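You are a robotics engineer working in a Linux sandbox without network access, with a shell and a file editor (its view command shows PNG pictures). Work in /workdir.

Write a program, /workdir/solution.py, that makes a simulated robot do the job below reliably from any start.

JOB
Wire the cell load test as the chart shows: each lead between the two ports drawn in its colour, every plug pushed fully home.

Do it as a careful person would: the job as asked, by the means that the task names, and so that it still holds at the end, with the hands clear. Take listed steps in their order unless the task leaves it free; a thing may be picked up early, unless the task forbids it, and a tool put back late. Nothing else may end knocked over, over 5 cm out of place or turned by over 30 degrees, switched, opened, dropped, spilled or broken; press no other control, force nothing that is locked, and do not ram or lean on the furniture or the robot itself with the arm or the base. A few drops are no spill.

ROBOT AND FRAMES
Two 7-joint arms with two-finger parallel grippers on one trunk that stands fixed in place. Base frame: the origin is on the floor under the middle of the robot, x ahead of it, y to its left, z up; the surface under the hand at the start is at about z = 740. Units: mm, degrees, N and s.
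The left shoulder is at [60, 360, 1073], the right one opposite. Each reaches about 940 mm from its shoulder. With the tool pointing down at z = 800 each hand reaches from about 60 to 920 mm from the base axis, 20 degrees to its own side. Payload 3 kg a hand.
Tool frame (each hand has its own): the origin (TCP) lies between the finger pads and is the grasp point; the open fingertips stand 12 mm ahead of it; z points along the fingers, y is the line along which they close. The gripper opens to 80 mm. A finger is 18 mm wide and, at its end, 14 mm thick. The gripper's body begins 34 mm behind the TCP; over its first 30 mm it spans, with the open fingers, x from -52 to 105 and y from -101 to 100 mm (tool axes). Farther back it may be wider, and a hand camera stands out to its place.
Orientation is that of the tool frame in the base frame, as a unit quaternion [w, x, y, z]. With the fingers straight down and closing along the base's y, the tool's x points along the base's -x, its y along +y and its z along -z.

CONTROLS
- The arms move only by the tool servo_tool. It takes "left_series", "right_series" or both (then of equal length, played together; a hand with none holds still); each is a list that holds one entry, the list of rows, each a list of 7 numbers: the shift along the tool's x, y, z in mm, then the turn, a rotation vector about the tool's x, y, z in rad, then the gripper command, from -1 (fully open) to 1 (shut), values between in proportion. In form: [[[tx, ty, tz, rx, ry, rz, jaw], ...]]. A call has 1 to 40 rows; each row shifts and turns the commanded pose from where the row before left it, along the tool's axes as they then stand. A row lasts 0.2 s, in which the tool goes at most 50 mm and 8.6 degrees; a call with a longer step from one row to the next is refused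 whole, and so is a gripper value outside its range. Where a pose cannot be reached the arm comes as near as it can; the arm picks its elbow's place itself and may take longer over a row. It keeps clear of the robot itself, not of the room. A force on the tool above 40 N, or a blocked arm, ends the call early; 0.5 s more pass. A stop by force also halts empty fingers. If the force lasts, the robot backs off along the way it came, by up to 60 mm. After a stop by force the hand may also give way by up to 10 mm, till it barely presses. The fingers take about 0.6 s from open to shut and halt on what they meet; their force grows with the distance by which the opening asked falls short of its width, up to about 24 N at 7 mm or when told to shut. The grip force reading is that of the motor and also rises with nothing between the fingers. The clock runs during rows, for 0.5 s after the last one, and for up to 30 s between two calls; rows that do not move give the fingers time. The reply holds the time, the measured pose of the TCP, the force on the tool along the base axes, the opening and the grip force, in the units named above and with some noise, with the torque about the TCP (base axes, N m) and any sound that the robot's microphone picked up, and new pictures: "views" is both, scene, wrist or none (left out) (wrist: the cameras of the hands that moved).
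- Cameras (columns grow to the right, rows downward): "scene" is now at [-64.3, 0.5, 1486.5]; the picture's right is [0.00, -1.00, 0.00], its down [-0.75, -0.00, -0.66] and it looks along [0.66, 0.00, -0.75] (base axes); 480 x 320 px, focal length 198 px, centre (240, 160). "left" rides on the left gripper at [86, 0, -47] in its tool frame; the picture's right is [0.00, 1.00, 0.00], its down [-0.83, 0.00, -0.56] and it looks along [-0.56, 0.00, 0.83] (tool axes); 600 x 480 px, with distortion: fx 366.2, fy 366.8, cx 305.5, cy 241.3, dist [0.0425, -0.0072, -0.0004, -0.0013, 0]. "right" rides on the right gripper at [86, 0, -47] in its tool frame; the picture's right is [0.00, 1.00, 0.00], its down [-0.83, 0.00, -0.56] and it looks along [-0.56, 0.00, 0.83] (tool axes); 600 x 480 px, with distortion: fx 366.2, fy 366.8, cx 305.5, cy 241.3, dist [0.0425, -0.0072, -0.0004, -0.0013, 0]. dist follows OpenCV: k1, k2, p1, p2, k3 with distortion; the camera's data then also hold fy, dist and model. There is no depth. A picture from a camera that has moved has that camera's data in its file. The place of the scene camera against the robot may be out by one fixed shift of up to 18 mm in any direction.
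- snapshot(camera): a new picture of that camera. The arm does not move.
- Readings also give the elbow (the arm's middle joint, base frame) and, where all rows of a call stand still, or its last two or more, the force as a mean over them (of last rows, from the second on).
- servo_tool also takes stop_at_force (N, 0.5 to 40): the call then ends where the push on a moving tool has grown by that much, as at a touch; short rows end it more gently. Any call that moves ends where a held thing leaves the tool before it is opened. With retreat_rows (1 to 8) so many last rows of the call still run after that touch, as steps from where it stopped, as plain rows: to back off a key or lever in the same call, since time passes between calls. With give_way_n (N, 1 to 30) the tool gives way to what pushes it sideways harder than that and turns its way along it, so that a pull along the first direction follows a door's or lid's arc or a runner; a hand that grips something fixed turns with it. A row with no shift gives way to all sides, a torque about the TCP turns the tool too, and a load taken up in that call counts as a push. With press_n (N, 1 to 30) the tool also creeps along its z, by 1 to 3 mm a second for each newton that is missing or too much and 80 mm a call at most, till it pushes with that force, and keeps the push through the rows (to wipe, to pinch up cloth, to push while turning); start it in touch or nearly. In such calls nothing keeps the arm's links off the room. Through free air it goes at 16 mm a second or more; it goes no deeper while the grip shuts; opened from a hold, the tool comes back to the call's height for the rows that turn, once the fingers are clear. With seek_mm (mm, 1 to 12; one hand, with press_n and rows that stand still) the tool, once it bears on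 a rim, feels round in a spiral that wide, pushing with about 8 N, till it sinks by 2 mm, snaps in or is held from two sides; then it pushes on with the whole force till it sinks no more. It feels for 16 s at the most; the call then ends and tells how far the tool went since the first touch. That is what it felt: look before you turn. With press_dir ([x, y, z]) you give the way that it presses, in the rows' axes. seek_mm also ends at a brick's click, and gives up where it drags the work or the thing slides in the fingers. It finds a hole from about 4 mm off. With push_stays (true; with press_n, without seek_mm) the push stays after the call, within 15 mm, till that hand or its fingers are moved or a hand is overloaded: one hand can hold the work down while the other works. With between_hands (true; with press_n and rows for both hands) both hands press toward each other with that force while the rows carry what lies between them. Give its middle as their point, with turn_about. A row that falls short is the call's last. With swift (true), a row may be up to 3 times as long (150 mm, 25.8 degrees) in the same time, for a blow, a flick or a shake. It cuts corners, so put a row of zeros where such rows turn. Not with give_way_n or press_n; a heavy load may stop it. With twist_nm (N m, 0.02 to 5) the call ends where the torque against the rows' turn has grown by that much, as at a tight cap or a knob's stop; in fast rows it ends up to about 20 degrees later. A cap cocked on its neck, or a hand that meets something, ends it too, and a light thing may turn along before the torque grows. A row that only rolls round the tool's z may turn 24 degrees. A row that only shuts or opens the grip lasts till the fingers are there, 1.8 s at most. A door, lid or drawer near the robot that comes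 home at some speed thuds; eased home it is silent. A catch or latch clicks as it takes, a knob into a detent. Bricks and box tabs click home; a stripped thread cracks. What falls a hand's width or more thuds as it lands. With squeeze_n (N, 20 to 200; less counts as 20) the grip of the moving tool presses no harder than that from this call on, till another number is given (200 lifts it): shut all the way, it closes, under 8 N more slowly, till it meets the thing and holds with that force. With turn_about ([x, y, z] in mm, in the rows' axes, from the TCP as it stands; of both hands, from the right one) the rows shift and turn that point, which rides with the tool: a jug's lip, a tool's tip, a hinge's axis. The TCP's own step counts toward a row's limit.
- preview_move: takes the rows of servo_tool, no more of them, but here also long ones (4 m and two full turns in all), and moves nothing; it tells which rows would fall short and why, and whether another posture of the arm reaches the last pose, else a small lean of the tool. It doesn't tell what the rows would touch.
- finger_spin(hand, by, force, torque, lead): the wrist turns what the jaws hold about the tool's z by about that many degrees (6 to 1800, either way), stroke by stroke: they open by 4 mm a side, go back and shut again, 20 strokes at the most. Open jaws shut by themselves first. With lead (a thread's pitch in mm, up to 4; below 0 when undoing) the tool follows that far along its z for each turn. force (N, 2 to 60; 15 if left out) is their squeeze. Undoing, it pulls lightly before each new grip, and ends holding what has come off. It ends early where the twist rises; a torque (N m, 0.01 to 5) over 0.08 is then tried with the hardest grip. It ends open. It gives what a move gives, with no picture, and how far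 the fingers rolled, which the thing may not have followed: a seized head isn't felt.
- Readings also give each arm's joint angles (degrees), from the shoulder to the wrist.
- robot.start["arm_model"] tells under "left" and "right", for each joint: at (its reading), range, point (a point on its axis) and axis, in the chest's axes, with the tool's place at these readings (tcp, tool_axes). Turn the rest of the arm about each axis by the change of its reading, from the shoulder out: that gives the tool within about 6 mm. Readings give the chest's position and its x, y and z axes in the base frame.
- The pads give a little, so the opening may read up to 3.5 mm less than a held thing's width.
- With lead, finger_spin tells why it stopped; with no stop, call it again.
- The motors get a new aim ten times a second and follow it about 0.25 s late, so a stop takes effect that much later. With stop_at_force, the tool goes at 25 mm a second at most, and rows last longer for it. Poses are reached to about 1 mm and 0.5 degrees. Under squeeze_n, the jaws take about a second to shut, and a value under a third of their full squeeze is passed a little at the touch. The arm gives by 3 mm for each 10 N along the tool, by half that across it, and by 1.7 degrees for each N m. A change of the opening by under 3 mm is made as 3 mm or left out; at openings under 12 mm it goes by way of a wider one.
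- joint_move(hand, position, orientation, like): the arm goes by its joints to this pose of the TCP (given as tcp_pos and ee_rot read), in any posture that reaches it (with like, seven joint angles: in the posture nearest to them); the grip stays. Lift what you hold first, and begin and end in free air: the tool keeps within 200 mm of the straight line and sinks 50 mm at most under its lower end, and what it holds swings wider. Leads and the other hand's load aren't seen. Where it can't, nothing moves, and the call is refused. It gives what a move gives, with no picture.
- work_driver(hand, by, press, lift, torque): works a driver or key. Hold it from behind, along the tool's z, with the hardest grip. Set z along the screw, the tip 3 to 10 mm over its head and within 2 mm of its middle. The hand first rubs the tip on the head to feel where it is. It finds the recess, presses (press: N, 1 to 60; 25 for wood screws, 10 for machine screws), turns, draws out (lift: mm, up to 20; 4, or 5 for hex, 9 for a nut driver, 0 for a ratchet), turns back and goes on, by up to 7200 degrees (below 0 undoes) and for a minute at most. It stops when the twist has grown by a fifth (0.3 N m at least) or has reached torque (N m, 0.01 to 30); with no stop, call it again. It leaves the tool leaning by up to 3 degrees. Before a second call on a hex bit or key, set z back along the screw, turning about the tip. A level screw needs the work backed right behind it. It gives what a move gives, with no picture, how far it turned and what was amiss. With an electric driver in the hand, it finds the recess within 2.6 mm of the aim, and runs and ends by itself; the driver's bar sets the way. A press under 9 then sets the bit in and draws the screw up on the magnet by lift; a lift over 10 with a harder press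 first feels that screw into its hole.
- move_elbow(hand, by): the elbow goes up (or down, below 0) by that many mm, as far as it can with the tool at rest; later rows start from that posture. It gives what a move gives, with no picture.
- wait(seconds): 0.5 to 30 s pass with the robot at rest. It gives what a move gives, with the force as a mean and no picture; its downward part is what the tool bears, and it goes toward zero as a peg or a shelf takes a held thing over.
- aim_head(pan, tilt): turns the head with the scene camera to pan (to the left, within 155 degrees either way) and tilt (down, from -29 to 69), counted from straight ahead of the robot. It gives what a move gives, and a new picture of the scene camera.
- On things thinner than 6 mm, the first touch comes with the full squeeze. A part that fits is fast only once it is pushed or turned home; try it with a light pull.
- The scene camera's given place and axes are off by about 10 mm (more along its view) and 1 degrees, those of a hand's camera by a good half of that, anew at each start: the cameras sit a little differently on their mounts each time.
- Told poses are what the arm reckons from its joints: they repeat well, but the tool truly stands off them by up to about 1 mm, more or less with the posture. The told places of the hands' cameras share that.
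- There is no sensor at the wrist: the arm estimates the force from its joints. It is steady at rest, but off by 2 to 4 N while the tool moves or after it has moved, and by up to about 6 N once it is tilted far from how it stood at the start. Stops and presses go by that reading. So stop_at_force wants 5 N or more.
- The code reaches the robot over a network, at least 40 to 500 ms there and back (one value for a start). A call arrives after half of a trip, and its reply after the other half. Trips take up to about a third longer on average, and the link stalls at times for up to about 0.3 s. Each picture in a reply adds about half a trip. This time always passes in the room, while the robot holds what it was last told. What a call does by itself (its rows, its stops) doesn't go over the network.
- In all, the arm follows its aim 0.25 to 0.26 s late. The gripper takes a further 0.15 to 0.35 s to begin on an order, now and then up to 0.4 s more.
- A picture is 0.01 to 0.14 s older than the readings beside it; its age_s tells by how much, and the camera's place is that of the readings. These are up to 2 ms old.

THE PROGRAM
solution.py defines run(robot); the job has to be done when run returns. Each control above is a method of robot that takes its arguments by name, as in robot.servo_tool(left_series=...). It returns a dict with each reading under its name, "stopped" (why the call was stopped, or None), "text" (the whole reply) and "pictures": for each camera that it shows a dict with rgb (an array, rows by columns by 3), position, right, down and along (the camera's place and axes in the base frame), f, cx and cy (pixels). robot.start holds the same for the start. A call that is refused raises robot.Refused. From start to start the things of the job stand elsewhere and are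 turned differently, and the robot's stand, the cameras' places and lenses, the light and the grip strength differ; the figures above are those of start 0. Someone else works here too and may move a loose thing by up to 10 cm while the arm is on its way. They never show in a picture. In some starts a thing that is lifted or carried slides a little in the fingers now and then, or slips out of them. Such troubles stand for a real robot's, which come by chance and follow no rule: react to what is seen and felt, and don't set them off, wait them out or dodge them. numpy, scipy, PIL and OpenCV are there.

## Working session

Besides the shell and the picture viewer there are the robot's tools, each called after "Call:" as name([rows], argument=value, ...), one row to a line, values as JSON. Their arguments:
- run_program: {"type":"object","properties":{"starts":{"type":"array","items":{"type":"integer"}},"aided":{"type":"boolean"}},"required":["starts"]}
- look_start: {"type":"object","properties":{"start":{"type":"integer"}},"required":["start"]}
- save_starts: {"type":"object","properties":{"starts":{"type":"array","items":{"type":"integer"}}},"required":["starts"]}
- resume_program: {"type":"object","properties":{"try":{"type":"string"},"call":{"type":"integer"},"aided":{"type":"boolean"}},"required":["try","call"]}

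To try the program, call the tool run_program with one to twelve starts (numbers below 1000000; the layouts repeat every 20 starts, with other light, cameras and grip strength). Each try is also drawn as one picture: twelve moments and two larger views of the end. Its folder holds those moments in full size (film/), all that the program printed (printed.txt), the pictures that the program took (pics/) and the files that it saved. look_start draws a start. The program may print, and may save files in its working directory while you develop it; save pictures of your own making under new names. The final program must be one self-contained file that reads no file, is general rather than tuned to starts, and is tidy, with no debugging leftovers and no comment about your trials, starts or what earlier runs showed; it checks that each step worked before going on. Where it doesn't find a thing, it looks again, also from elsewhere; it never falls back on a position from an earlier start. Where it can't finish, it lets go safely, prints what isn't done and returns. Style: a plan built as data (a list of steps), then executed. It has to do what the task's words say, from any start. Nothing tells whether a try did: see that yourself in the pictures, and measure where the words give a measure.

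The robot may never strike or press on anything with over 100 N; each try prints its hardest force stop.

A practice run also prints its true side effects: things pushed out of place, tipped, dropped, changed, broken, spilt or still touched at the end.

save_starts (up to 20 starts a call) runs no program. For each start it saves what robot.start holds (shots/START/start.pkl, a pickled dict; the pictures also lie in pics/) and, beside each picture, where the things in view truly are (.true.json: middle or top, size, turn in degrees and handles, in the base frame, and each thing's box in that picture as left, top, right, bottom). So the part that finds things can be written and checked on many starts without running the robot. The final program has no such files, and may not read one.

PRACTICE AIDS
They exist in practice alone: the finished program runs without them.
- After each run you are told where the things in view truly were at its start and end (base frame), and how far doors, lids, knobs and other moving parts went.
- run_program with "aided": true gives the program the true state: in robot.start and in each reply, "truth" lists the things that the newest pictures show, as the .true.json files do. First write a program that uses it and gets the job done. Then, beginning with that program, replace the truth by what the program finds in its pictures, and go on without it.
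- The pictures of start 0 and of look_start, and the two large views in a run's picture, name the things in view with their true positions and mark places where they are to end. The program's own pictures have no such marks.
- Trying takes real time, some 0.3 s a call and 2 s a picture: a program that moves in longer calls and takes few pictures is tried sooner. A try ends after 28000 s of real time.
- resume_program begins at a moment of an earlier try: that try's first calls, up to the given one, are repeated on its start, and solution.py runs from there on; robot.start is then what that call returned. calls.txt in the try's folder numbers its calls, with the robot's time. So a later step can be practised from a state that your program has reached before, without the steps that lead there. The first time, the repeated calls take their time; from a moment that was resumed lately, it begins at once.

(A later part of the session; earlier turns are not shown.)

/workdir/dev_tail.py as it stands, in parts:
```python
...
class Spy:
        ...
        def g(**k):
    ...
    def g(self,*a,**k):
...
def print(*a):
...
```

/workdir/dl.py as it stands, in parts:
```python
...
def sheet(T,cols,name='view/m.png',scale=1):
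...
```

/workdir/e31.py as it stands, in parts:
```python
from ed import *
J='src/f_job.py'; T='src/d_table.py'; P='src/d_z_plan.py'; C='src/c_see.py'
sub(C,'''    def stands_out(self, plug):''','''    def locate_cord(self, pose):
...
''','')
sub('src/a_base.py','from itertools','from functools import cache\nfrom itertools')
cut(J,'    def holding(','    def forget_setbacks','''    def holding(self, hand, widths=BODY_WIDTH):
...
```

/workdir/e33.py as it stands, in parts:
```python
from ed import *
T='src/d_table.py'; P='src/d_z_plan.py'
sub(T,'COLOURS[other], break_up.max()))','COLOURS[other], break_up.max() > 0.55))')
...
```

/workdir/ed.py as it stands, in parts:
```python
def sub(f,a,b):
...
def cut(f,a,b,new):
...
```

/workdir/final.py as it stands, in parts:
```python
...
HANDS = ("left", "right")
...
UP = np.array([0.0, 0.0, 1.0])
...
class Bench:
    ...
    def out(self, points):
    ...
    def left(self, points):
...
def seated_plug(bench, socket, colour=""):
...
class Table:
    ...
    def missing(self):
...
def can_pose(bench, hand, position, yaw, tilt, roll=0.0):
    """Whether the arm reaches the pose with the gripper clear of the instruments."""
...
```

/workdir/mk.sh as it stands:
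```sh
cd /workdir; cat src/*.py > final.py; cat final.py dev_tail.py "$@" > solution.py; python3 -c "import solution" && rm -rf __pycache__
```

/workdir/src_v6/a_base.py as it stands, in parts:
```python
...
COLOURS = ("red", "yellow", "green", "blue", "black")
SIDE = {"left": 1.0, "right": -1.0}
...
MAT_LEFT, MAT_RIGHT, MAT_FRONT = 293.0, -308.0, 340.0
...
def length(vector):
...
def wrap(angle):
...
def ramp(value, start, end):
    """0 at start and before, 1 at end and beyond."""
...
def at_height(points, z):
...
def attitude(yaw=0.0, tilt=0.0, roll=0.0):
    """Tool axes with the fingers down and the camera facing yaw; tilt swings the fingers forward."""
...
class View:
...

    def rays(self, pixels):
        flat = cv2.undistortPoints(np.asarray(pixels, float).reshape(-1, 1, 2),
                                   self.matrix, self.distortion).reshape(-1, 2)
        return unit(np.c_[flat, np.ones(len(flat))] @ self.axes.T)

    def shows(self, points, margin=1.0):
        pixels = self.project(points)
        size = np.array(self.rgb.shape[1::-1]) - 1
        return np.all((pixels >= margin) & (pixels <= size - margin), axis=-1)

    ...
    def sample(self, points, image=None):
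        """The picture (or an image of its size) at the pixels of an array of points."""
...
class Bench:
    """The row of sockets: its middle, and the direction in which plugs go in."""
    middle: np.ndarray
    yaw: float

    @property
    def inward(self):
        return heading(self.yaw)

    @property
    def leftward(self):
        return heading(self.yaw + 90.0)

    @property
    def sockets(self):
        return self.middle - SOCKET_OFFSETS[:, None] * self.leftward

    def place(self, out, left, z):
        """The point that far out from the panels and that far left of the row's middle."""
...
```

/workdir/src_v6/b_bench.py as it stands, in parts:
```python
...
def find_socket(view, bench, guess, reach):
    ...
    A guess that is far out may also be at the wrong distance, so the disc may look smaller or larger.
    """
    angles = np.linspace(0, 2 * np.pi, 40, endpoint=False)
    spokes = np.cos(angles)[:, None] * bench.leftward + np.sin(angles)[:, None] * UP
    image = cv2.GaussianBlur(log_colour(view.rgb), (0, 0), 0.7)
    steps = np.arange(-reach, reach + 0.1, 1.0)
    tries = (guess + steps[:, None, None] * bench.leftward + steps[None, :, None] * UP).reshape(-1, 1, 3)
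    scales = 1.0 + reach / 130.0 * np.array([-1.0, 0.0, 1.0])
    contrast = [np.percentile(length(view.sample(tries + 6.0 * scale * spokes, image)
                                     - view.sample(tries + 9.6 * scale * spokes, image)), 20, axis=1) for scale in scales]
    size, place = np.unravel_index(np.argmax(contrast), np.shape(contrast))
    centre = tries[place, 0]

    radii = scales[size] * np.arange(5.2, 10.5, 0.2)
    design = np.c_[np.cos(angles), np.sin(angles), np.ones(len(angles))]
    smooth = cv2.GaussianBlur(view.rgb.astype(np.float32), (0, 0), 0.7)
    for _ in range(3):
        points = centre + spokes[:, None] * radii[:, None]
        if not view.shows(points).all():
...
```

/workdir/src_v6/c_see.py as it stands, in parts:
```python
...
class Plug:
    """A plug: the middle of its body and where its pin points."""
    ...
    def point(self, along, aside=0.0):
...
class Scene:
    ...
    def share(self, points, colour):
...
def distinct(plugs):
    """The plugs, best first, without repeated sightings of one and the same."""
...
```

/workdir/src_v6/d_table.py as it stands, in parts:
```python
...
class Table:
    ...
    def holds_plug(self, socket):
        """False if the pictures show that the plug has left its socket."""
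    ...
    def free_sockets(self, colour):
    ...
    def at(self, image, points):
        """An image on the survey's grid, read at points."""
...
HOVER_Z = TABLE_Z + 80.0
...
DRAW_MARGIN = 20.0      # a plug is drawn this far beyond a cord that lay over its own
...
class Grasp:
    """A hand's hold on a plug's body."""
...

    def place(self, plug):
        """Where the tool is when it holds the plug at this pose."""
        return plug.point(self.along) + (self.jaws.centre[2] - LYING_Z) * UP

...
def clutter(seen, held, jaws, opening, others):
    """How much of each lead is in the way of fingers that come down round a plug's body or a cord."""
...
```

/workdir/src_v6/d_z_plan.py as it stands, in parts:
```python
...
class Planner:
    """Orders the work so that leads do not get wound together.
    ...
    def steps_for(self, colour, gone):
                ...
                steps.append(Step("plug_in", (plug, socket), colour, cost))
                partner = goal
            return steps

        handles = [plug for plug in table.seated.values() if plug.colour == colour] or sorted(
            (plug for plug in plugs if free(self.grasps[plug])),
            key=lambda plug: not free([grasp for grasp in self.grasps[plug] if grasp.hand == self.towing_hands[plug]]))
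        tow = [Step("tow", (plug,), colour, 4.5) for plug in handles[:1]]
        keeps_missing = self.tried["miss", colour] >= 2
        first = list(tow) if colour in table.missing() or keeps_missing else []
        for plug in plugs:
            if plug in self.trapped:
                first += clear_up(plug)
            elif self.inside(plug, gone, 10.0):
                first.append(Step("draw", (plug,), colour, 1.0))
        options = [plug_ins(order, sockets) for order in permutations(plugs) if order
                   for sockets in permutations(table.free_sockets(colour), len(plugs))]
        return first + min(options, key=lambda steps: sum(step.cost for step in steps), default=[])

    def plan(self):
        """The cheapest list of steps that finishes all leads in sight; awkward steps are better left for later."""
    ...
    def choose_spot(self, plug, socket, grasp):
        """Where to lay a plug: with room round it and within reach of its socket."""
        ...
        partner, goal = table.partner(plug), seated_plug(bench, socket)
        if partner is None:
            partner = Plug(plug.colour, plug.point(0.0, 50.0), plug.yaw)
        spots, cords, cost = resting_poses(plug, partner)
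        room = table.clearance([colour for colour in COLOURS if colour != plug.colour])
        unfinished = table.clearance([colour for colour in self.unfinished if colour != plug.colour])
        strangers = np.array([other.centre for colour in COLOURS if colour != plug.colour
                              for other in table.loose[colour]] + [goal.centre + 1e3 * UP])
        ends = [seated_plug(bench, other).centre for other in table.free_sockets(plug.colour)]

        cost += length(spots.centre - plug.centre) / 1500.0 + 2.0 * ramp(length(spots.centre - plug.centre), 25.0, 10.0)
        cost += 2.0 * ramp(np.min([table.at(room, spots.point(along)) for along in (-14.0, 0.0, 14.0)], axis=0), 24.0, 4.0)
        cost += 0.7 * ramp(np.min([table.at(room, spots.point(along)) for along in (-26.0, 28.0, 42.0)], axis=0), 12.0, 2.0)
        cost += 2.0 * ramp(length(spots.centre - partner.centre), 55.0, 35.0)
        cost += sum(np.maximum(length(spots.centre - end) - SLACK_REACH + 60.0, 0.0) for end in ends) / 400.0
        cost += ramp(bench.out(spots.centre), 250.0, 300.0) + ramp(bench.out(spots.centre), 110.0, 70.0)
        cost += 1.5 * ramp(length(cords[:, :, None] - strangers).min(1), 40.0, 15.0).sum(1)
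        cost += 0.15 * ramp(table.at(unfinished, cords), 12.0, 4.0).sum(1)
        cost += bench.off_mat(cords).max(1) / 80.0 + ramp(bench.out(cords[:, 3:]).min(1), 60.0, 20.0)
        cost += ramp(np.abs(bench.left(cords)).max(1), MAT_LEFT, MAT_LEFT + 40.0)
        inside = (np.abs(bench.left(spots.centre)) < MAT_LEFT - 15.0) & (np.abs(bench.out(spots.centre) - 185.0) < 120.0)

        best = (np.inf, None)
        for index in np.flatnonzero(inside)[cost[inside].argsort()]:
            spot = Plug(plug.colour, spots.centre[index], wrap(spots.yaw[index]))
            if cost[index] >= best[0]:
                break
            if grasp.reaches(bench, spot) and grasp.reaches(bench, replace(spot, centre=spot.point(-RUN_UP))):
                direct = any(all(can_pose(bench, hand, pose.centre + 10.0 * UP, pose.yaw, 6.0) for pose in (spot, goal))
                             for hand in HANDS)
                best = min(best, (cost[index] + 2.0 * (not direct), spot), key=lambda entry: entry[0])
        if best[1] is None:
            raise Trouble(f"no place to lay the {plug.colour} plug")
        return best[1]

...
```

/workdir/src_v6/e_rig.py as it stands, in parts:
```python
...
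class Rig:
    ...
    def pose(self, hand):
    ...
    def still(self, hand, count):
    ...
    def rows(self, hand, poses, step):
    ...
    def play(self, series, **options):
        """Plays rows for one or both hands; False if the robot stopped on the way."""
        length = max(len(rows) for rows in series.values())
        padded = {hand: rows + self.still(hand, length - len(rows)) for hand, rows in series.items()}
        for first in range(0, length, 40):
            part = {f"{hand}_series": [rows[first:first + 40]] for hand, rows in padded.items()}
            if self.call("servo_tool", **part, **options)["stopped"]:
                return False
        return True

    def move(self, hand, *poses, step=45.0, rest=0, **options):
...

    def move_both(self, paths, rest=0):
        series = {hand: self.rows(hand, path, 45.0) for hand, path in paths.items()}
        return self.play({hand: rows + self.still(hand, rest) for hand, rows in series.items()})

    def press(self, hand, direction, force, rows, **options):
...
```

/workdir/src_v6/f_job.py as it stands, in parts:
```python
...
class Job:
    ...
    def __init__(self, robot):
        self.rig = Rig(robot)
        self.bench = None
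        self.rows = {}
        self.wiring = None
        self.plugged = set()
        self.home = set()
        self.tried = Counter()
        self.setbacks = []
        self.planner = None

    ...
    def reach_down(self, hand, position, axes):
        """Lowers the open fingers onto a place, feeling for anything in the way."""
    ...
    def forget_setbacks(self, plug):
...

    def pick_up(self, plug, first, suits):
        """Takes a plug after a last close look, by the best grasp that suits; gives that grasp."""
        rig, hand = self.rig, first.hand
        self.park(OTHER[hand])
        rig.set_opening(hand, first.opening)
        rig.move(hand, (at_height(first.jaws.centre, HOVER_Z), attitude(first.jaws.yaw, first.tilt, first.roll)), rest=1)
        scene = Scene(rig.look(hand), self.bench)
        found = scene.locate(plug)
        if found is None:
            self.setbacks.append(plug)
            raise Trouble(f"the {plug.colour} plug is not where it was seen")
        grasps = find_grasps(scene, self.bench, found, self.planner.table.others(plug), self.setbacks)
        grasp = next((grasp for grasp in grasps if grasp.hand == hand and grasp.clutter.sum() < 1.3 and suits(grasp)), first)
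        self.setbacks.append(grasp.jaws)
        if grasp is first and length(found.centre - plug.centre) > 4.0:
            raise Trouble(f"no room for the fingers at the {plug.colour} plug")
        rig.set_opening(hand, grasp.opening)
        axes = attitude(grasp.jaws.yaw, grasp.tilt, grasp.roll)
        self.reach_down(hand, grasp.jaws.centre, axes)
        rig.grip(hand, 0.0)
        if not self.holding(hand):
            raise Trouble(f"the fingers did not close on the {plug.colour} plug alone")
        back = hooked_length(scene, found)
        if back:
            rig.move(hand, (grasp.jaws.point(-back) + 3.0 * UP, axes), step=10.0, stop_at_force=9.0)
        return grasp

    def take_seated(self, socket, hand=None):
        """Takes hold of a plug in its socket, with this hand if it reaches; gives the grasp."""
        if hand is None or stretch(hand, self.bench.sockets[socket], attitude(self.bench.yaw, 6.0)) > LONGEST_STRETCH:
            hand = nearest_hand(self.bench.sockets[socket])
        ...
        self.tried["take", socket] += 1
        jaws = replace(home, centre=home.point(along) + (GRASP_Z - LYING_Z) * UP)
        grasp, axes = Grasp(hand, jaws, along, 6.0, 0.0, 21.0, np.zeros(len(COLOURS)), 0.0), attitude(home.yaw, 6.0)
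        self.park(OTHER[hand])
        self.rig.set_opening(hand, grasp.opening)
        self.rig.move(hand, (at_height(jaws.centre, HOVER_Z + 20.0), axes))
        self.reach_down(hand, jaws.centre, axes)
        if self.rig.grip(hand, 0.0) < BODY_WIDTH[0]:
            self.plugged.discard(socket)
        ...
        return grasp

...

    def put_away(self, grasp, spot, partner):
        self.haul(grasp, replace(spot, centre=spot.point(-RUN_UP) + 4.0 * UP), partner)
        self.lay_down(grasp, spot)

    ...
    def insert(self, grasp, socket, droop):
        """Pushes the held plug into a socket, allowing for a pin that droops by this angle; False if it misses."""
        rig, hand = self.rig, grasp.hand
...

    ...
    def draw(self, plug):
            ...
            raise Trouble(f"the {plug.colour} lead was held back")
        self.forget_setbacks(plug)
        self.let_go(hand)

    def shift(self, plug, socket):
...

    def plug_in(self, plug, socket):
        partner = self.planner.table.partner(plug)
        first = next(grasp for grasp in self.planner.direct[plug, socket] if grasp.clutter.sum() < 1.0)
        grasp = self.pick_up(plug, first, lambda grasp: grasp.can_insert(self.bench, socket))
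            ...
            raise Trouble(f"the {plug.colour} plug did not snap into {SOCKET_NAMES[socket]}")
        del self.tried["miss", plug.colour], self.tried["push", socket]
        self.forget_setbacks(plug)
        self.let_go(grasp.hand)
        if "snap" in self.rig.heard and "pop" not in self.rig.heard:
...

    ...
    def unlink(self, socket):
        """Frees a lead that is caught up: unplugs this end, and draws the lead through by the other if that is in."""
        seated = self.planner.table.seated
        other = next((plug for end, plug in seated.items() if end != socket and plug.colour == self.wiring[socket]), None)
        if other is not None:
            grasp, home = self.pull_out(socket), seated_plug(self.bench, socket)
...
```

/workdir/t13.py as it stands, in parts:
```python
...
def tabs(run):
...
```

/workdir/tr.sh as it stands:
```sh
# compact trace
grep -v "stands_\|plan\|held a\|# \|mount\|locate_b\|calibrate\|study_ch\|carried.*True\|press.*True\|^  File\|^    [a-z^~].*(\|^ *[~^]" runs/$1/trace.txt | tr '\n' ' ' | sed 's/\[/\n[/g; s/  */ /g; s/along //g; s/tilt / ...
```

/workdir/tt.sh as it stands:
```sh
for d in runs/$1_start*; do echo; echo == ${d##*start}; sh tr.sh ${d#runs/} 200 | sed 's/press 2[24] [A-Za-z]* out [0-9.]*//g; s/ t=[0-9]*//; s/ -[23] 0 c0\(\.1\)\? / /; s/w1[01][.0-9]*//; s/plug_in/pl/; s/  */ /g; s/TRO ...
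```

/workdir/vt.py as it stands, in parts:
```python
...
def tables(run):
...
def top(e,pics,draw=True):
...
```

View /workdir/view/m.png

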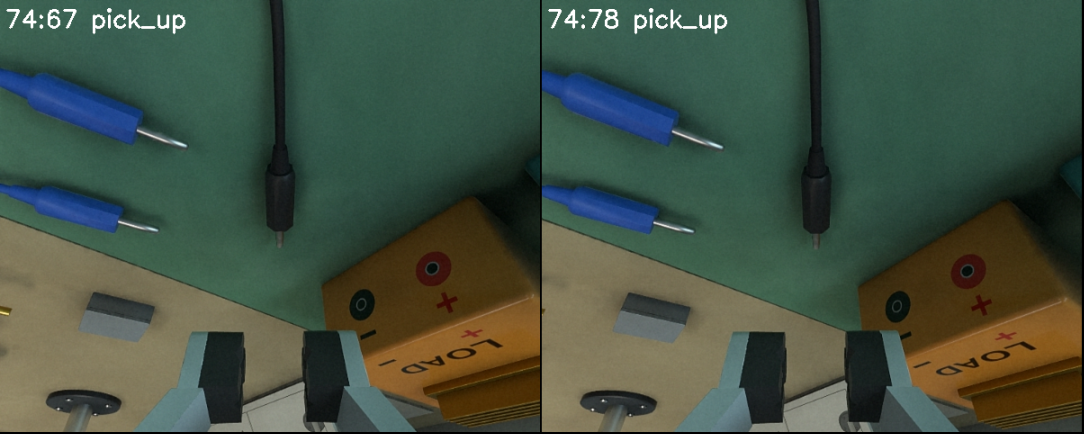

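```bash
cd /workdir && python3 - <<'E'
from ed import *
sub('src/d_z_plan.py','''        keeps_missing = self.tried["miss", colour] >= 2
        first = list(tow) if colour in table.missing() or keeps_missing else []
''','''        stubborn = self.tried["miss", colour] >= 2 or self.tried["shift", colour] >= 4
        first = list(tow) if colour in table.missing() or stubborn else []
''')
sub('src/d_z_plan.py','''        best = (np.inf, None)
        for index''','''        best, detour = (np.inf, None), 2.0 * max(self.tried["shift", plug.colour], 1)
        for index''')
sub('src/d_z_plan.py','cost[index] + 2.0 * (not direct)','cost[index] + detour * (not direct)')
sub('src/f_job.py','''        del self.tried["miss", plug.colour], self.tried["push", socket]
        self.forget_setbacks(plug)
''','''        del self.tried["push", socket]
        self.start_afresh(plug)
''')
sub('src/f_job.py','''        self.forget_setbacks(plug)
        del self.tried["miss", plug.colour]
''','''        self.start_afresh(plug)
''')
sub('src/f_job.py','''    def pick_up(self''','''    def start_afresh(self, plug):
        del self.tried["miss", plug.colour], self.tried["shift", plug.colour]
        self.forget_setbacks(plug)

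    def pick_up(self''')
E
cat t22.py; cat > t44.py <<'E'
from t22 import *
for i,(e,f) in enumerate(tabs('028_start71')):
    if e['n'] in (180,194,222,236,250):
        t=f()
        for k in (1,2,3):
            p=Planner(t,Counter({('shift','black'):k})); s=p.plan()[0]
            plug,socket=s.arguments; g=p.grasps[plug][0]; spot=p.choose_spot(plug,socket,g); goal=seated_plug(t.bench,socket)
            d=[h for h in HANDS if all(can_pose(t.bench,h,q.centre+10*UP,q.yaw,6.0) for q in (spot,goal))]
            print(e['n'],k,s.action,g.hand,round(plug.yaw),'->',t.bench.out(spot.centre).round(),t.bench.left(spot.centre).round(),round(spot.yaw),d)
E
python3 t44.py
```

```text
from t13 import *
import time
def fmt(steps): return ' '.join(f'{x.action[:2]}-{x.colour[:3]}{x.arguments[1] if len(x.arguments)>1 else ""}' for x in steps)
if __name__=='__main__':
  for a in sys.argv[1:]:
    run,_,sel=a.partition(':')
    for i,(e,f) in enumerate(tabs(run)):
        if (not sel and i==0) or str(e['n']) in sel.split(','):
            t0=time.time(); t=f(); t1=time.time(); p=Planner(t,Counter()); s=p.plan()
            print(run[-2:],e['n'],f'{t1-t0:.1f} {time.time()-t1:.1f}',fmt(s))
180 1 shift left -141 -> 236.0 -86.0 -155 []
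180 2 shift left -141 -> 117.0 47.0 -99 ['right']
180 3 shift left -141 -> 117.0 47.0 -99 ['right']
194 1 shift left -154 -> 232.0 -114.0 -136 []
194 2 shift left -154 -> 232.0 -114.0 -136 []
194 3 shift left -154 -> 100.0 160.0 -44 ['right']
222 1 shift left -146 -> 238.0 -55.0 -157 []
222 2 shift left -146 -> 238.0 -55.0 -157 []
222 3 shift left -146 -> 121.0 37.0 -107 ['right']
236 1 shift left -161 -> 217.0 -93.0 -146 []
236 2 shift left -161 -> 217.0 -93.0 -146 []
236 3 shift left -161 -> 209.0 -87.0 -102 ['right']
250 1 shift left -146 -> 237.0 -55.0 -156 []
250 2 shift left -146 -> 237.0 -55.0 -156 []
250 3 shift left -146 -> 99.0 159.0 -44 ['right']
```

```bash
cd /workdir && sed -i 's/(np.inf, None), 2.0 \* max(self.tried/(np.inf, None), 3.0 * max(self.tried/' src/d_z_plan.py && python3 t44.py | grep -v " 3 shift"; python3 res.py 028_start71 180; sed -n 175,180p runs/028_start71/calls.txt
```

```text
180 1 shift left -141 -> 236.0 -86.0 -155 []
180 2 shift left -141 -> 117.0 47.0 -99 ['right']
194 1 shift left -154 -> 232.0 -114.0 -136 []
194 2 shift left -154 -> 100.0 160.0 -44 ['right']
222 1 shift left -146 -> 238.0 -55.0 -157 []
222 2 shift left -146 -> 121.0 37.0 -107 ['right']
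236 1 shift left -161 -> 217.0 -93.0 -146 []
236 2 shift left -161 -> 209.0 -87.0 -102 ['right']
250 1 shift left -146 -> 237.0 -55.0 -156 []
250 2 shift left -146 -> 99.0 159.0 -44 ['right']
175 569.8 s servo_tool
176 576.2 s servo_tool
177 579.2 s servo_tool
178 582.7 s servo_tool
179 583.0 s snapshot
180 583.6 s snapshot
```

Call:
resume_program(try="028_start71", call=176)

```text
start 71: the program ran to its end; ended at 1144 s after 159 calls; force stops 0; side effects: none; picture: runs/029_start71/film.png
truly, at the start (base frame, mm): yellow test lead middle [532.0, -145.0, 743.0]; yellow test plug middle [651.0, -122.0, 746.0], turned -97.0 degrees; yellow test plug middle [654.0, -174.0, 746.0], turned -89.0 degrees; blue test lead middle [562.0, -401.0, 743.0]; blue test plug middle [684.0, -390.0, 746.0], turned -97.0 degrees; blue test plug middle [678.0, -441.0, 746.0], turned -97.0 degrees; red test lead middle [524.0, -39.0, 744.0]; red test plug middle [646.0, -32.0, 746.0], turned -98.0 degrees; red test plug middle [639.0, -83.0, 746.0], turned -99.0 degrees; green test lead middle [593.0, -37.0, 743.0]; green test plug middle [716.0, -31.0, 746.0], turned -100.0 degrees; green test plug middle [707.0, -82.0, 746.0], turned -100.0 degrees; black test lead middle [502.0, -167.0, 743.0]; black test plug middle [615.0, -219.0, 746.0], turned -130.0 degrees; black test plug middle [581.0, -259.0, 746.0], turned -121.0 degrees; orange director element middle [587.0, -506.0, 753.0], turned -87.0 degrees
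truly, at the end (base frame, mm): yellow test lead middle [656.0, 16.0, 751.0]; yellow test plug middle [768.0, 96.0, 766.0], turned -90.0 degrees; yellow test plug middle [768.0, -20.0, 766.0], turned -90.0 degrees; blue test lead middle [662.0, -4.0, 754.0]; blue test plug middle [768.0, -60.0, 766.0], turned -90.0 degrees; blue test plug middle [768.0, 56.0, 766.0], turned -90.0 degrees; red test lead middle [654.0, -169.0, 751.0]; red test plug middle [768.0, -100.0, 766.0], turned -90.0 degrees; red test plug middle [768.0, -216.0, 766.0], turned -90.0 degrees; green test lead middle [650.0, -300.0, 752.0]; green test plug middle [768.0, -256.0, 766.0], turned -90.0 degrees; green test plug middle [768.0, -332.0, 766.0], turned -90.0 degrees; black test lead middle [688.0, -257.0, 754.0]; black test plug middle [768.0, -372.0, 766.0], turned 90.0 degrees; black test plug middle [768.0, -140.0, 766.0], turned 90.0 degrees; orange director element middle [587.0, -506.0, 753.0], turned -87.0 degrees
All ten plugs are home as the chart shows.
```

```bash
cd /workdir && sh mk.sh; sh tt.sh 029; python3 - <<'E'
from vt import *
T=[]
for r in ['029_start71','028_start71','028_start74','028_start78','028_start79','025_start66']:
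    t=tables(r)[-1]; im=top(*t); cv2.putText(im,r,(300,360),0,1,(255,255,255),2); T.append(im)
sheet(T,3,scale=.7)
E
```

```text
== 71
 [0] restore  [4] shift black(256,-131,-142) 5 l -3 6 c0  [18] shift black(233,-83,-154) 5 l  [32] pl black(120,36,-108) 5 r  [50] pl black(266,23,-166) 9 r  [67] pl green(195,94,-11) 8 r  [84] pl green(193,94,80) 7 r back18  [110] pl blue(99,-248,-7) 3 r  [129] pl blue(105,-234,-77) 1 r -3 12 c0 real 296  
(528, 1516, 3)
```

View /workdir/view/m.png

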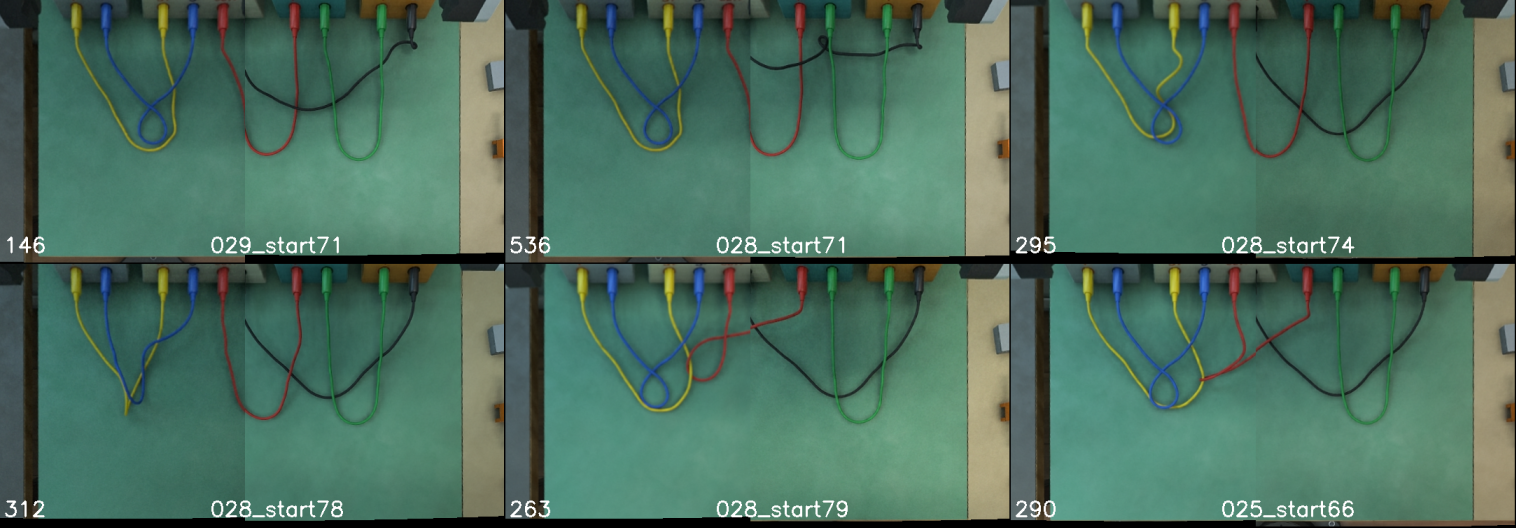

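```bash
cd /workdir && awk 'length>120 {print FILENAME":"FNR": "$0}' src/*.py; python3 - <<'E'
import ast,collections,re
s=open('final.py').read(); t=ast.parse(s)
used=collections.Counter()
for n in ast.walk(t):
    if isinstance(n,ast.Name) and isinstance(n.ctx,ast.Load): used[n.id]+=1
    if isinstance(n,ast.Attribute) and isinstance(n.ctx,ast.Load): used[n.attr]+=1
    if isinstance(n,ast.Constant) and isinstance(n.value,str): used[n.value]+=1
for n in ast.walk(t):
    if isinstance(n,(ast.FunctionDef,ast.ClassDef)) and not used[n.name] and not n.name.startswith('__'): print('def',n.name)
    if isinstance(n,ast.Name) and isinstance(n.ctx,ast.Store) and not used[n.id] and n.id!='_': print('var',n.id,n.lineno)
    if isinstance(n,ast.Attribute) and isinstance(n.ctx,ast.Store) and not used[n.attr]: print('attr',n.attr)
    if isinstance(n,ast.alias) and not used[n.asname or n.name]: print('import',n.name)
    if isinstance(n,ast.FunctionDef):
        names={m.id for m in ast.walk(n) if isinstance(m,ast.Name) and isinstance(m.ctx,ast.Load)}
        for a in n.args.args:
            if a.arg not in names and a.arg!='self': print('arg',n.name,a.arg)
        for m in ast.walk(n):
            if isinstance(m,ast.Name) and isinstance(m.ctx,ast.Store) and m.id not in names and m.id!='_': print('local',n.name,m.id)
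E
python3 -m pyflakes final.py 2>&1 | head -3
```

```text
src/b_bench.py:49:                                      - view.sample(tries + 9.6 * scale * spokes, image)), 20, axis=1) for scale in scales]
src/c_see.py:128:         return Plug(plug.colour, plug.point(*(offsets[shift, 0] - half)), wrap(plug.yaw + turns[turn]), float(scores.max()))
src/c_see.py:142:             flanks = self.share(plug.point(steps[:, None], offset + slope * steps[:, None] + [-4.6, 4.6]), plug.colour).mean(1)
src/c_see.py:144:             plug = Plug(plug.colour, plug.point(shift, offset), wrap(plug.yaw + np.degrees(np.arctan(slope))), plug.score)
src/d_table.py:58:         self.seated = {socket: seated_plug(bench, socket, wiring[socket]) for socket in plugged if self.holds_plug(socket)}
src/d_table.py:64:             self.loose[colour] = [plug for plug in distinct(found) if plug.score > 0.55][:len(self.free_sockets(colour))]
src/d_table.py:81:         return sum(other.colour == pose.colour and length(other.centre - pose.centre) < radius for other in self.setbacks)
src/d_table.py:256:     failures = [failed for failed in setbacks if failed.colour == plug.colour and length(failed.centre - plug.centre) < 40.0]
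src/d_table.py:298:         margins = [table.at(loop, rest.centre) for loop in loops] + [5.0 * index - beyond, bench.out(rest.centre) - 40.0]
src/d_z_plan.py:171:         cost += 2.0 * ramp(np.min([table.at(room, spots.point(along)) for along in (-14.0, 0.0, 14.0)], axis=0), 24.0, 4.0)
src/d_z_plan.py:172:         cost += 0.7 * ramp(np.min([table.at(room, spots.point(along)) for along in (-26.0, 28.0, 42.0)], axis=0), 12.0, 2.0)
src/d_z_plan.py:180:         inside = (np.abs(bench.left(spots.centre)) < MAT_LEFT - 15.0) & (np.abs(bench.out(spots.centre) - 185.0) < 120.0)
src/f_job.py:47:             rig.move_both({hand: [(np.array([x, y + 165.0 * SIDE[hand], 1060.0]), attitude())] for hand in HANDS}, rest=1)
src/f_job.py:168:         rig.move(hand, (at_height(first.jaws.centre, HOVER_Z), attitude(first.jaws.yaw, first.tilt, first.roll)), rest=1)
src/f_job.py:175:         grasp = next((grasp for grasp in grasps if grasp.hand == hand and grasp.clutter.sum() < 1.3 and suits(grasp)), first)
src/f_job.py:231:         done = rig.move(hand, *[(place, attitude(yaw, grasp.tilt)) for place, yaw in path], step=30.0, stop_at_force=9.0)
src/f_job.py:238:         self.rig.move(grasp.hand, (place + 14.0 * UP, axes), (place + 0.5 * UP, axes), step=5.0, rest=1, stop_at_force=8.0)
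src/f_job.py:297:         path = [(hold.centre + part * (end - hold.centre) + lift * UP, axes) for part, lift in ((0.1, 8), (0.3, 20), (1.0, 20))]
src/f_job.py:345:         other = next((plug for end, plug in seated.items() if end != socket and plug.colour == self.wiring[socket]), None)
def run
def rays
python3.13: No module named pyflakes
```

```bash
cd /workdir && python3 - <<'E'
from ed import *
cut('src/a_base.py','    def rays(self, pixels):','    def shows(self','')
sub('src/b_bench.py','''    contrast = [np.percentile(length(view.sample(tries + 6.0 * scale * spokes, image)
                                     - view.sample(tries + 9.6 * scale * spokes, image)), 20, axis=1) for scale in scales]
''','''    rings = [[view.sample(tries + radius * scale * spokes, image) for radius in (6.0, 9.6)] for scale in scales]
    contrast = [np.percentile(length(inner - outer), 20, axis=1) for inner, outer in rings]
''')
sub('src/c_see.py','''        return Plug(plug.colour, plug.point(*(offsets[shift, 0] - half)), wrap(plug.yaw + turns[turn]), float(scores.max()))
''','''        centre = plug.point(*(offsets[shift, 0] - half))
        return Plug(plug.colour, centre, wrap(plug.yaw + turns[turn]), float(scores.max()))
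''')
sub('src/c_see.py','''            flanks = self.share(plug.point(steps[:, None], offset + slope * steps[:, None] + [-4.6, 4.6]), plug.colour).mean(1)
''','''            edges = plug.point(steps[:, None], offset + slope * steps[:, None] + [-4.6, 4.6])
            flanks = self.share(edges, plug.colour).mean(1)
''')
sub('src/c_see.py','''            plug = Plug(plug.colour, plug.point(shift, offset), wrap(plug.yaw + np.degrees(np.arctan(slope))), plug.score)
''','''            plug = replace(plug, centre=plug.point(shift, offset), yaw=wrap(plug.yaw + np.degrees(np.arctan(slope))))
''')
sub('src/d_table.py','''        self.seated = {socket: seated_plug(bench, socket, wiring[socket]) for socket in plugged if self.holds_plug(socket)}
''','''        self.seated = {socket: seated_plug(bench, socket, wiring[socket])
                       for socket in plugged if self.holds_plug(socket)}
''')
sub('src/d_table.py','''            self.loose[colour] = [plug for plug in distinct(found) if plug.score > 0.55][:len(self.free_sockets(colour))]
''','''            wanted = len(self.free_sockets(colour))
            self.loose[colour] = [plug for plug in distinct(found) if plug.score > 0.55][:wanted]
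''')
sub('src/d_table.py','''        return sum(other.colour == pose.colour and length(other.centre - pose.centre) < radius for other in self.setbacks)
''','''        return sum(failed.colour == pose.colour and length(failed.centre - pose.centre) < radius
                   for failed in self.setbacks)
''')
sub('src/d_table.py','''    failures = [failed for failed in setbacks if failed.colour == plug.colour and length(failed.centre - plug.centre) < 40.0]
''','''    failures = [failed for failed in setbacks
                if failed.colour == plug.colour and length(failed.centre - plug.centre) < 40.0]
''')
sub('src/d_table.py','''        margins = [table.at(loop, rest.centre) for loop in loops] + [5.0 * index - beyond, bench.out(rest.centre) - 40.0]
        if min(margins) >= DRAW_MARGIN:
''','''        margins = [table.at(loop, rest.centre) for loop in loops]
        if min(5.0 * index - beyond, bench.out(rest.centre) - 40.0, *margins) >= DRAW_MARGIN:
''')
sub('src/d_z_plan.py','''        cost += 2.0 * ramp(np.min([table.at(room, spots.point(along)) for along in (-14.0, 0.0, 14.0)], axis=0), 24.0, 4.0)
        cost += 0.7 * ramp(np.min([table.at(room, spots.point(along)) for along in (-26.0, 28.0, 42.0)], axis=0), 12.0, 2.0)
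''','''        cost += 2.0 * ramp(room_at(-14.0, 0.0, 14.0), 24.0, 4.0) + 0.7 * ramp(room_at(-26.0, 28.0, 42.0), 12.0, 2.0)
''')
sub('src/d_z_plan.py','''for other in table.free_sockets(plug.colour)]

        cost += length(''','''for other in table.free_sockets(plug.colour)]

        def room_at(*places):
            return np.min([table.at(room, spots.point(along)) for along in places], axis=0)

        cost += length(''')
sub('src/d_z_plan.py','''        inside = (np.abs(bench.left(spots.centre)) < MAT_LEFT - 15.0) & (np.abs(bench.out(spots.centre) - 185.0) < 120.0)
''','''        inside = ((np.abs(bench.left(spots.centre)) < MAT_LEFT - 15.0)
                  & (np.abs(bench.out(spots.centre) - 185.0) < 120.0))
''')
sub('src/f_job.py','''            rig.move_both({hand: [(np.array([x, y + 165.0 * SIDE[hand], 1060.0]), attitude())] for hand in HANDS}, rest=1)
''','''            rig.move_both({hand: (np.array([x, y + 165.0 * SIDE[hand], 1060.0]), attitude()) for hand in HANDS})
''')
sub('src/e_rig.py','''    def move_both(self, paths, rest=0):
        series = {hand: self.rows(hand, path, 45.0) for hand, path in paths.items()}
        return self.play({hand: rows + self.still(hand, rest) for hand, rows in series.items()})
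''','''    def move_both(self, poses):
        self.play({hand: self.rows(hand, [pose], 45.0) + self.still(hand, 1) for hand, pose in poses.items()})
''')
sub('src/e_rig.py','''        length = max(len(rows) for rows in series.values())
        padded = {hand: rows + self.still(hand, length - len(rows)) for hand, rows in series.items()}
        for first in range(0, length, 40):
''','''        count = max(len(rows) for rows in series.values())
        padded = {hand: rows + self.still(hand, count - len(rows)) for hand, rows in series.items()}
        for first in range(0, count, 40):
''')
sub('src/f_job.py','''        rig.move(hand, (at_height(first.jaws.centre, HOVER_Z), attitude(first.jaws.yaw, first.tilt, first.roll)), rest=1)
''','''        rig.move(hand, (at_height(first.jaws.centre, HOVER_Z), first.axes), rest=1)
''')
sub('src/f_job.py','''        grasp = next((grasp for grasp in grasps if grasp.hand == hand and grasp.clutter.sum() < 1.3 and suits(grasp)), first)
''','''        usable = (grasp for grasp in grasps if grasp.hand == hand and grasp.clutter.sum() < 1.3 and suits(grasp))
        grasp = next(usable, first)
''')
sub('src/f_job.py','''        axes = attitude(grasp.jaws.yaw, grasp.tilt, grasp.roll)
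        self.reach_down(hand, grasp.jaws.centre, axes)
''','''        self.reach_down(hand, grasp.jaws.centre, grasp.axes)
''')
sub('src/f_job.py','(grasp.jaws.point(-back) + 3.0 * UP, axes)','(grasp.jaws.point(-back) + 3.0 * UP, grasp.axes)')
sub('src/d_table.py','''    def place(self, plug):
        """Where the tool is when''','''    @property
    def axes(self):
        return attitude(self.jaws.yaw, self.tilt, self.roll)

    def place(self, plug):
        """Where the tool is when''')
sub('src/f_job.py','''        grasp, axes = Grasp(hand, jaws, along, 6.0, 0.0, 21.0, np.zeros(len(COLOURS)), 0.0), attitude(home.yaw, 6.0)
''','''        grasp = Grasp(hand, jaws, along, 6.0, 0.0, 21.0, np.zeros(len(COLOURS)), 0.0)
''')
sub('src/f_job.py','''HOVER_Z + 20.0), axes))
        self.reach_down(hand, jaws.centre, axes)
''','''HOVER_Z + 20.0), grasp.axes))
        self.reach_down(hand, jaws.centre, grasp.axes)
''')
sub('src/f_job.py','''        done = rig.move(hand, *[(place, attitude(yaw, grasp.tilt)) for place, yaw in path], step=30.0, stop_at_force=9.0)
''','''        poses = [(place, attitude(yaw, grasp.tilt)) for place, yaw in path]
        done = rig.move(hand, *poses, step=30.0, stop_at_force=9.0)
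''')
sub('src/f_job.py','''        self.rig.move(grasp.hand, (place + 14.0 * UP, axes), (place + 0.5 * UP, axes), step=5.0, rest=1, stop_at_force=8.0)
''','''        path = [(place + lift * UP, axes) for lift in (14.0, 0.5)]
        self.rig.move(grasp.hand, *path, step=5.0, rest=1, stop_at_force=8.0)
''')
sub('src/f_job.py','''        path = [(hold.centre + part * (end - hold.centre) + lift * UP, axes) for part, lift in ((0.1, 8), (0.3, 20), (1.0, 20))]
''','''        path = [(hold.centre + part * (end - hold.centre) + lift * UP, axes)
                for part, lift in ((0.1, 8.0), (0.3, 20.0), (1.0, 20.0))]
''')
sub('src/f_job.py','''        seated = self.planner.table.seated
        other = next((plug for end, plug in seated.items() if end != socket and plug.colour == self.wiring[socket]), None)
''','''        seated, ends = self.planner.table.seated, self.planner.table.sockets(self.wiring[socket])
        other = next((seated[end] for end in ends if end != socket and end in seated), None)
''')
sub('src/f_job.py','''    def plug_in(self, plug, socket):
''','''    def plug_in(self, plug, socket):
        """Takes a plug to its socket and pushes it in; one that misses is laid down again."""
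''')
sub('src/f_job.py','''allowing for a pin that droops by this angle; False if it misses."""''','''allowing for a pin that droops; False if it missed and came back."""''')
sub('src/f_job.py','''    def put_away(self, grasp, spot, partner):
''','''    def put_away(self, grasp, spot, partner):
        """Lays the held plug on a spot, with its cord straight behind it."""
''')
sub('src/f_job.py','''        self.plugged = set()
        self.home = set()
        self.tried = Counter()
        self.setbacks = []
''','''        self.plugged = set()        # sockets that are taken to hold their plug, until a survey shows otherwise
        self.home = set()           # those of them whose plug is fully in
        self.tried = Counter()
        self.setbacks = []          # where grasps have failed
''')
sub('src/f_job.py','''        self.rows = {}
        self.wiring = None
''','''        self.rows = {}              # the socket row as each hand meets it
        self.wiring = None          # the chart's colour for each socket
''')
E
sh mk.sh; awk 'length>120 {print FILENAME":"FNR": "$0}' src/*.py; grep -n "rays" *.py | grep -v "^final\|^solution" | cut -c1-60 | head -5; python3 t22.py 028_start70 028_start71:47,180 028_start78:47,151; python3 t36.py 028 | tail -4
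```

```text
70 47 1.5 1.8 pl-yel0 pl-yel2 pl-bla9 pl-bla5 pl-red6 pl-red4 dr-blu pl-blu3 pl-blu1 dr-gre pl-gre8 pl-gre7
71 47 1.8 1.7 pl-yel0 pl-yel2 pl-red6 pl-red4 pl-bla5 pl-bla9 dr-gre pl-gre8 pl-gre7 pl-blu3 pl-blu1
71 180 1.1 0.8 sh-bla5 pl-bla5 pl-bla9 pl-gre8 pl-gre7 pl-blu3 pl-blu1
78 47 1.7 1.8 pl-bla5 pl-bla9 pl-gre8 pl-gre7 pl-yel0 pl-yel2 dr-red pl-red6 pl-red4 pl-blu3 pl-blu1
78 151 1.2 0.7 dr-red pl-red6 pl-red4 pl-blu3 pl-blu1
76 | 8 sc8.4 m[-2 -8 11] own[7 0] f0.23 d0.0 p0.0 | 8 sc7.8 m[ 1 -5 -9] own[ 5 -8] f0.20 d0.0 p0.0
77 | 8 sc8.0 m[ 3 0 -6] own[-7 2] f0.11 d0.0 p0.0 | 8 sc9.9 m[-1 -1 3] own[-3 -7] f0.22 d0.0 p0.0
78 | 8 sc8.0 m[-3 3 4] own[-5 6] f0.09 d0.0 p0.0 | 8 sc8.9 m[ 2 -2 4] own[ 2 -3] f0.31 d0.0 p0.0
79 | 8 sc8.9 m[1 4 2] own[-10 -6] f0.15 d0.0 p0.0 | 8 sc9.0 m[-0 0 1] own[ 1 -0] f0.12 d0.0 p0.0
```

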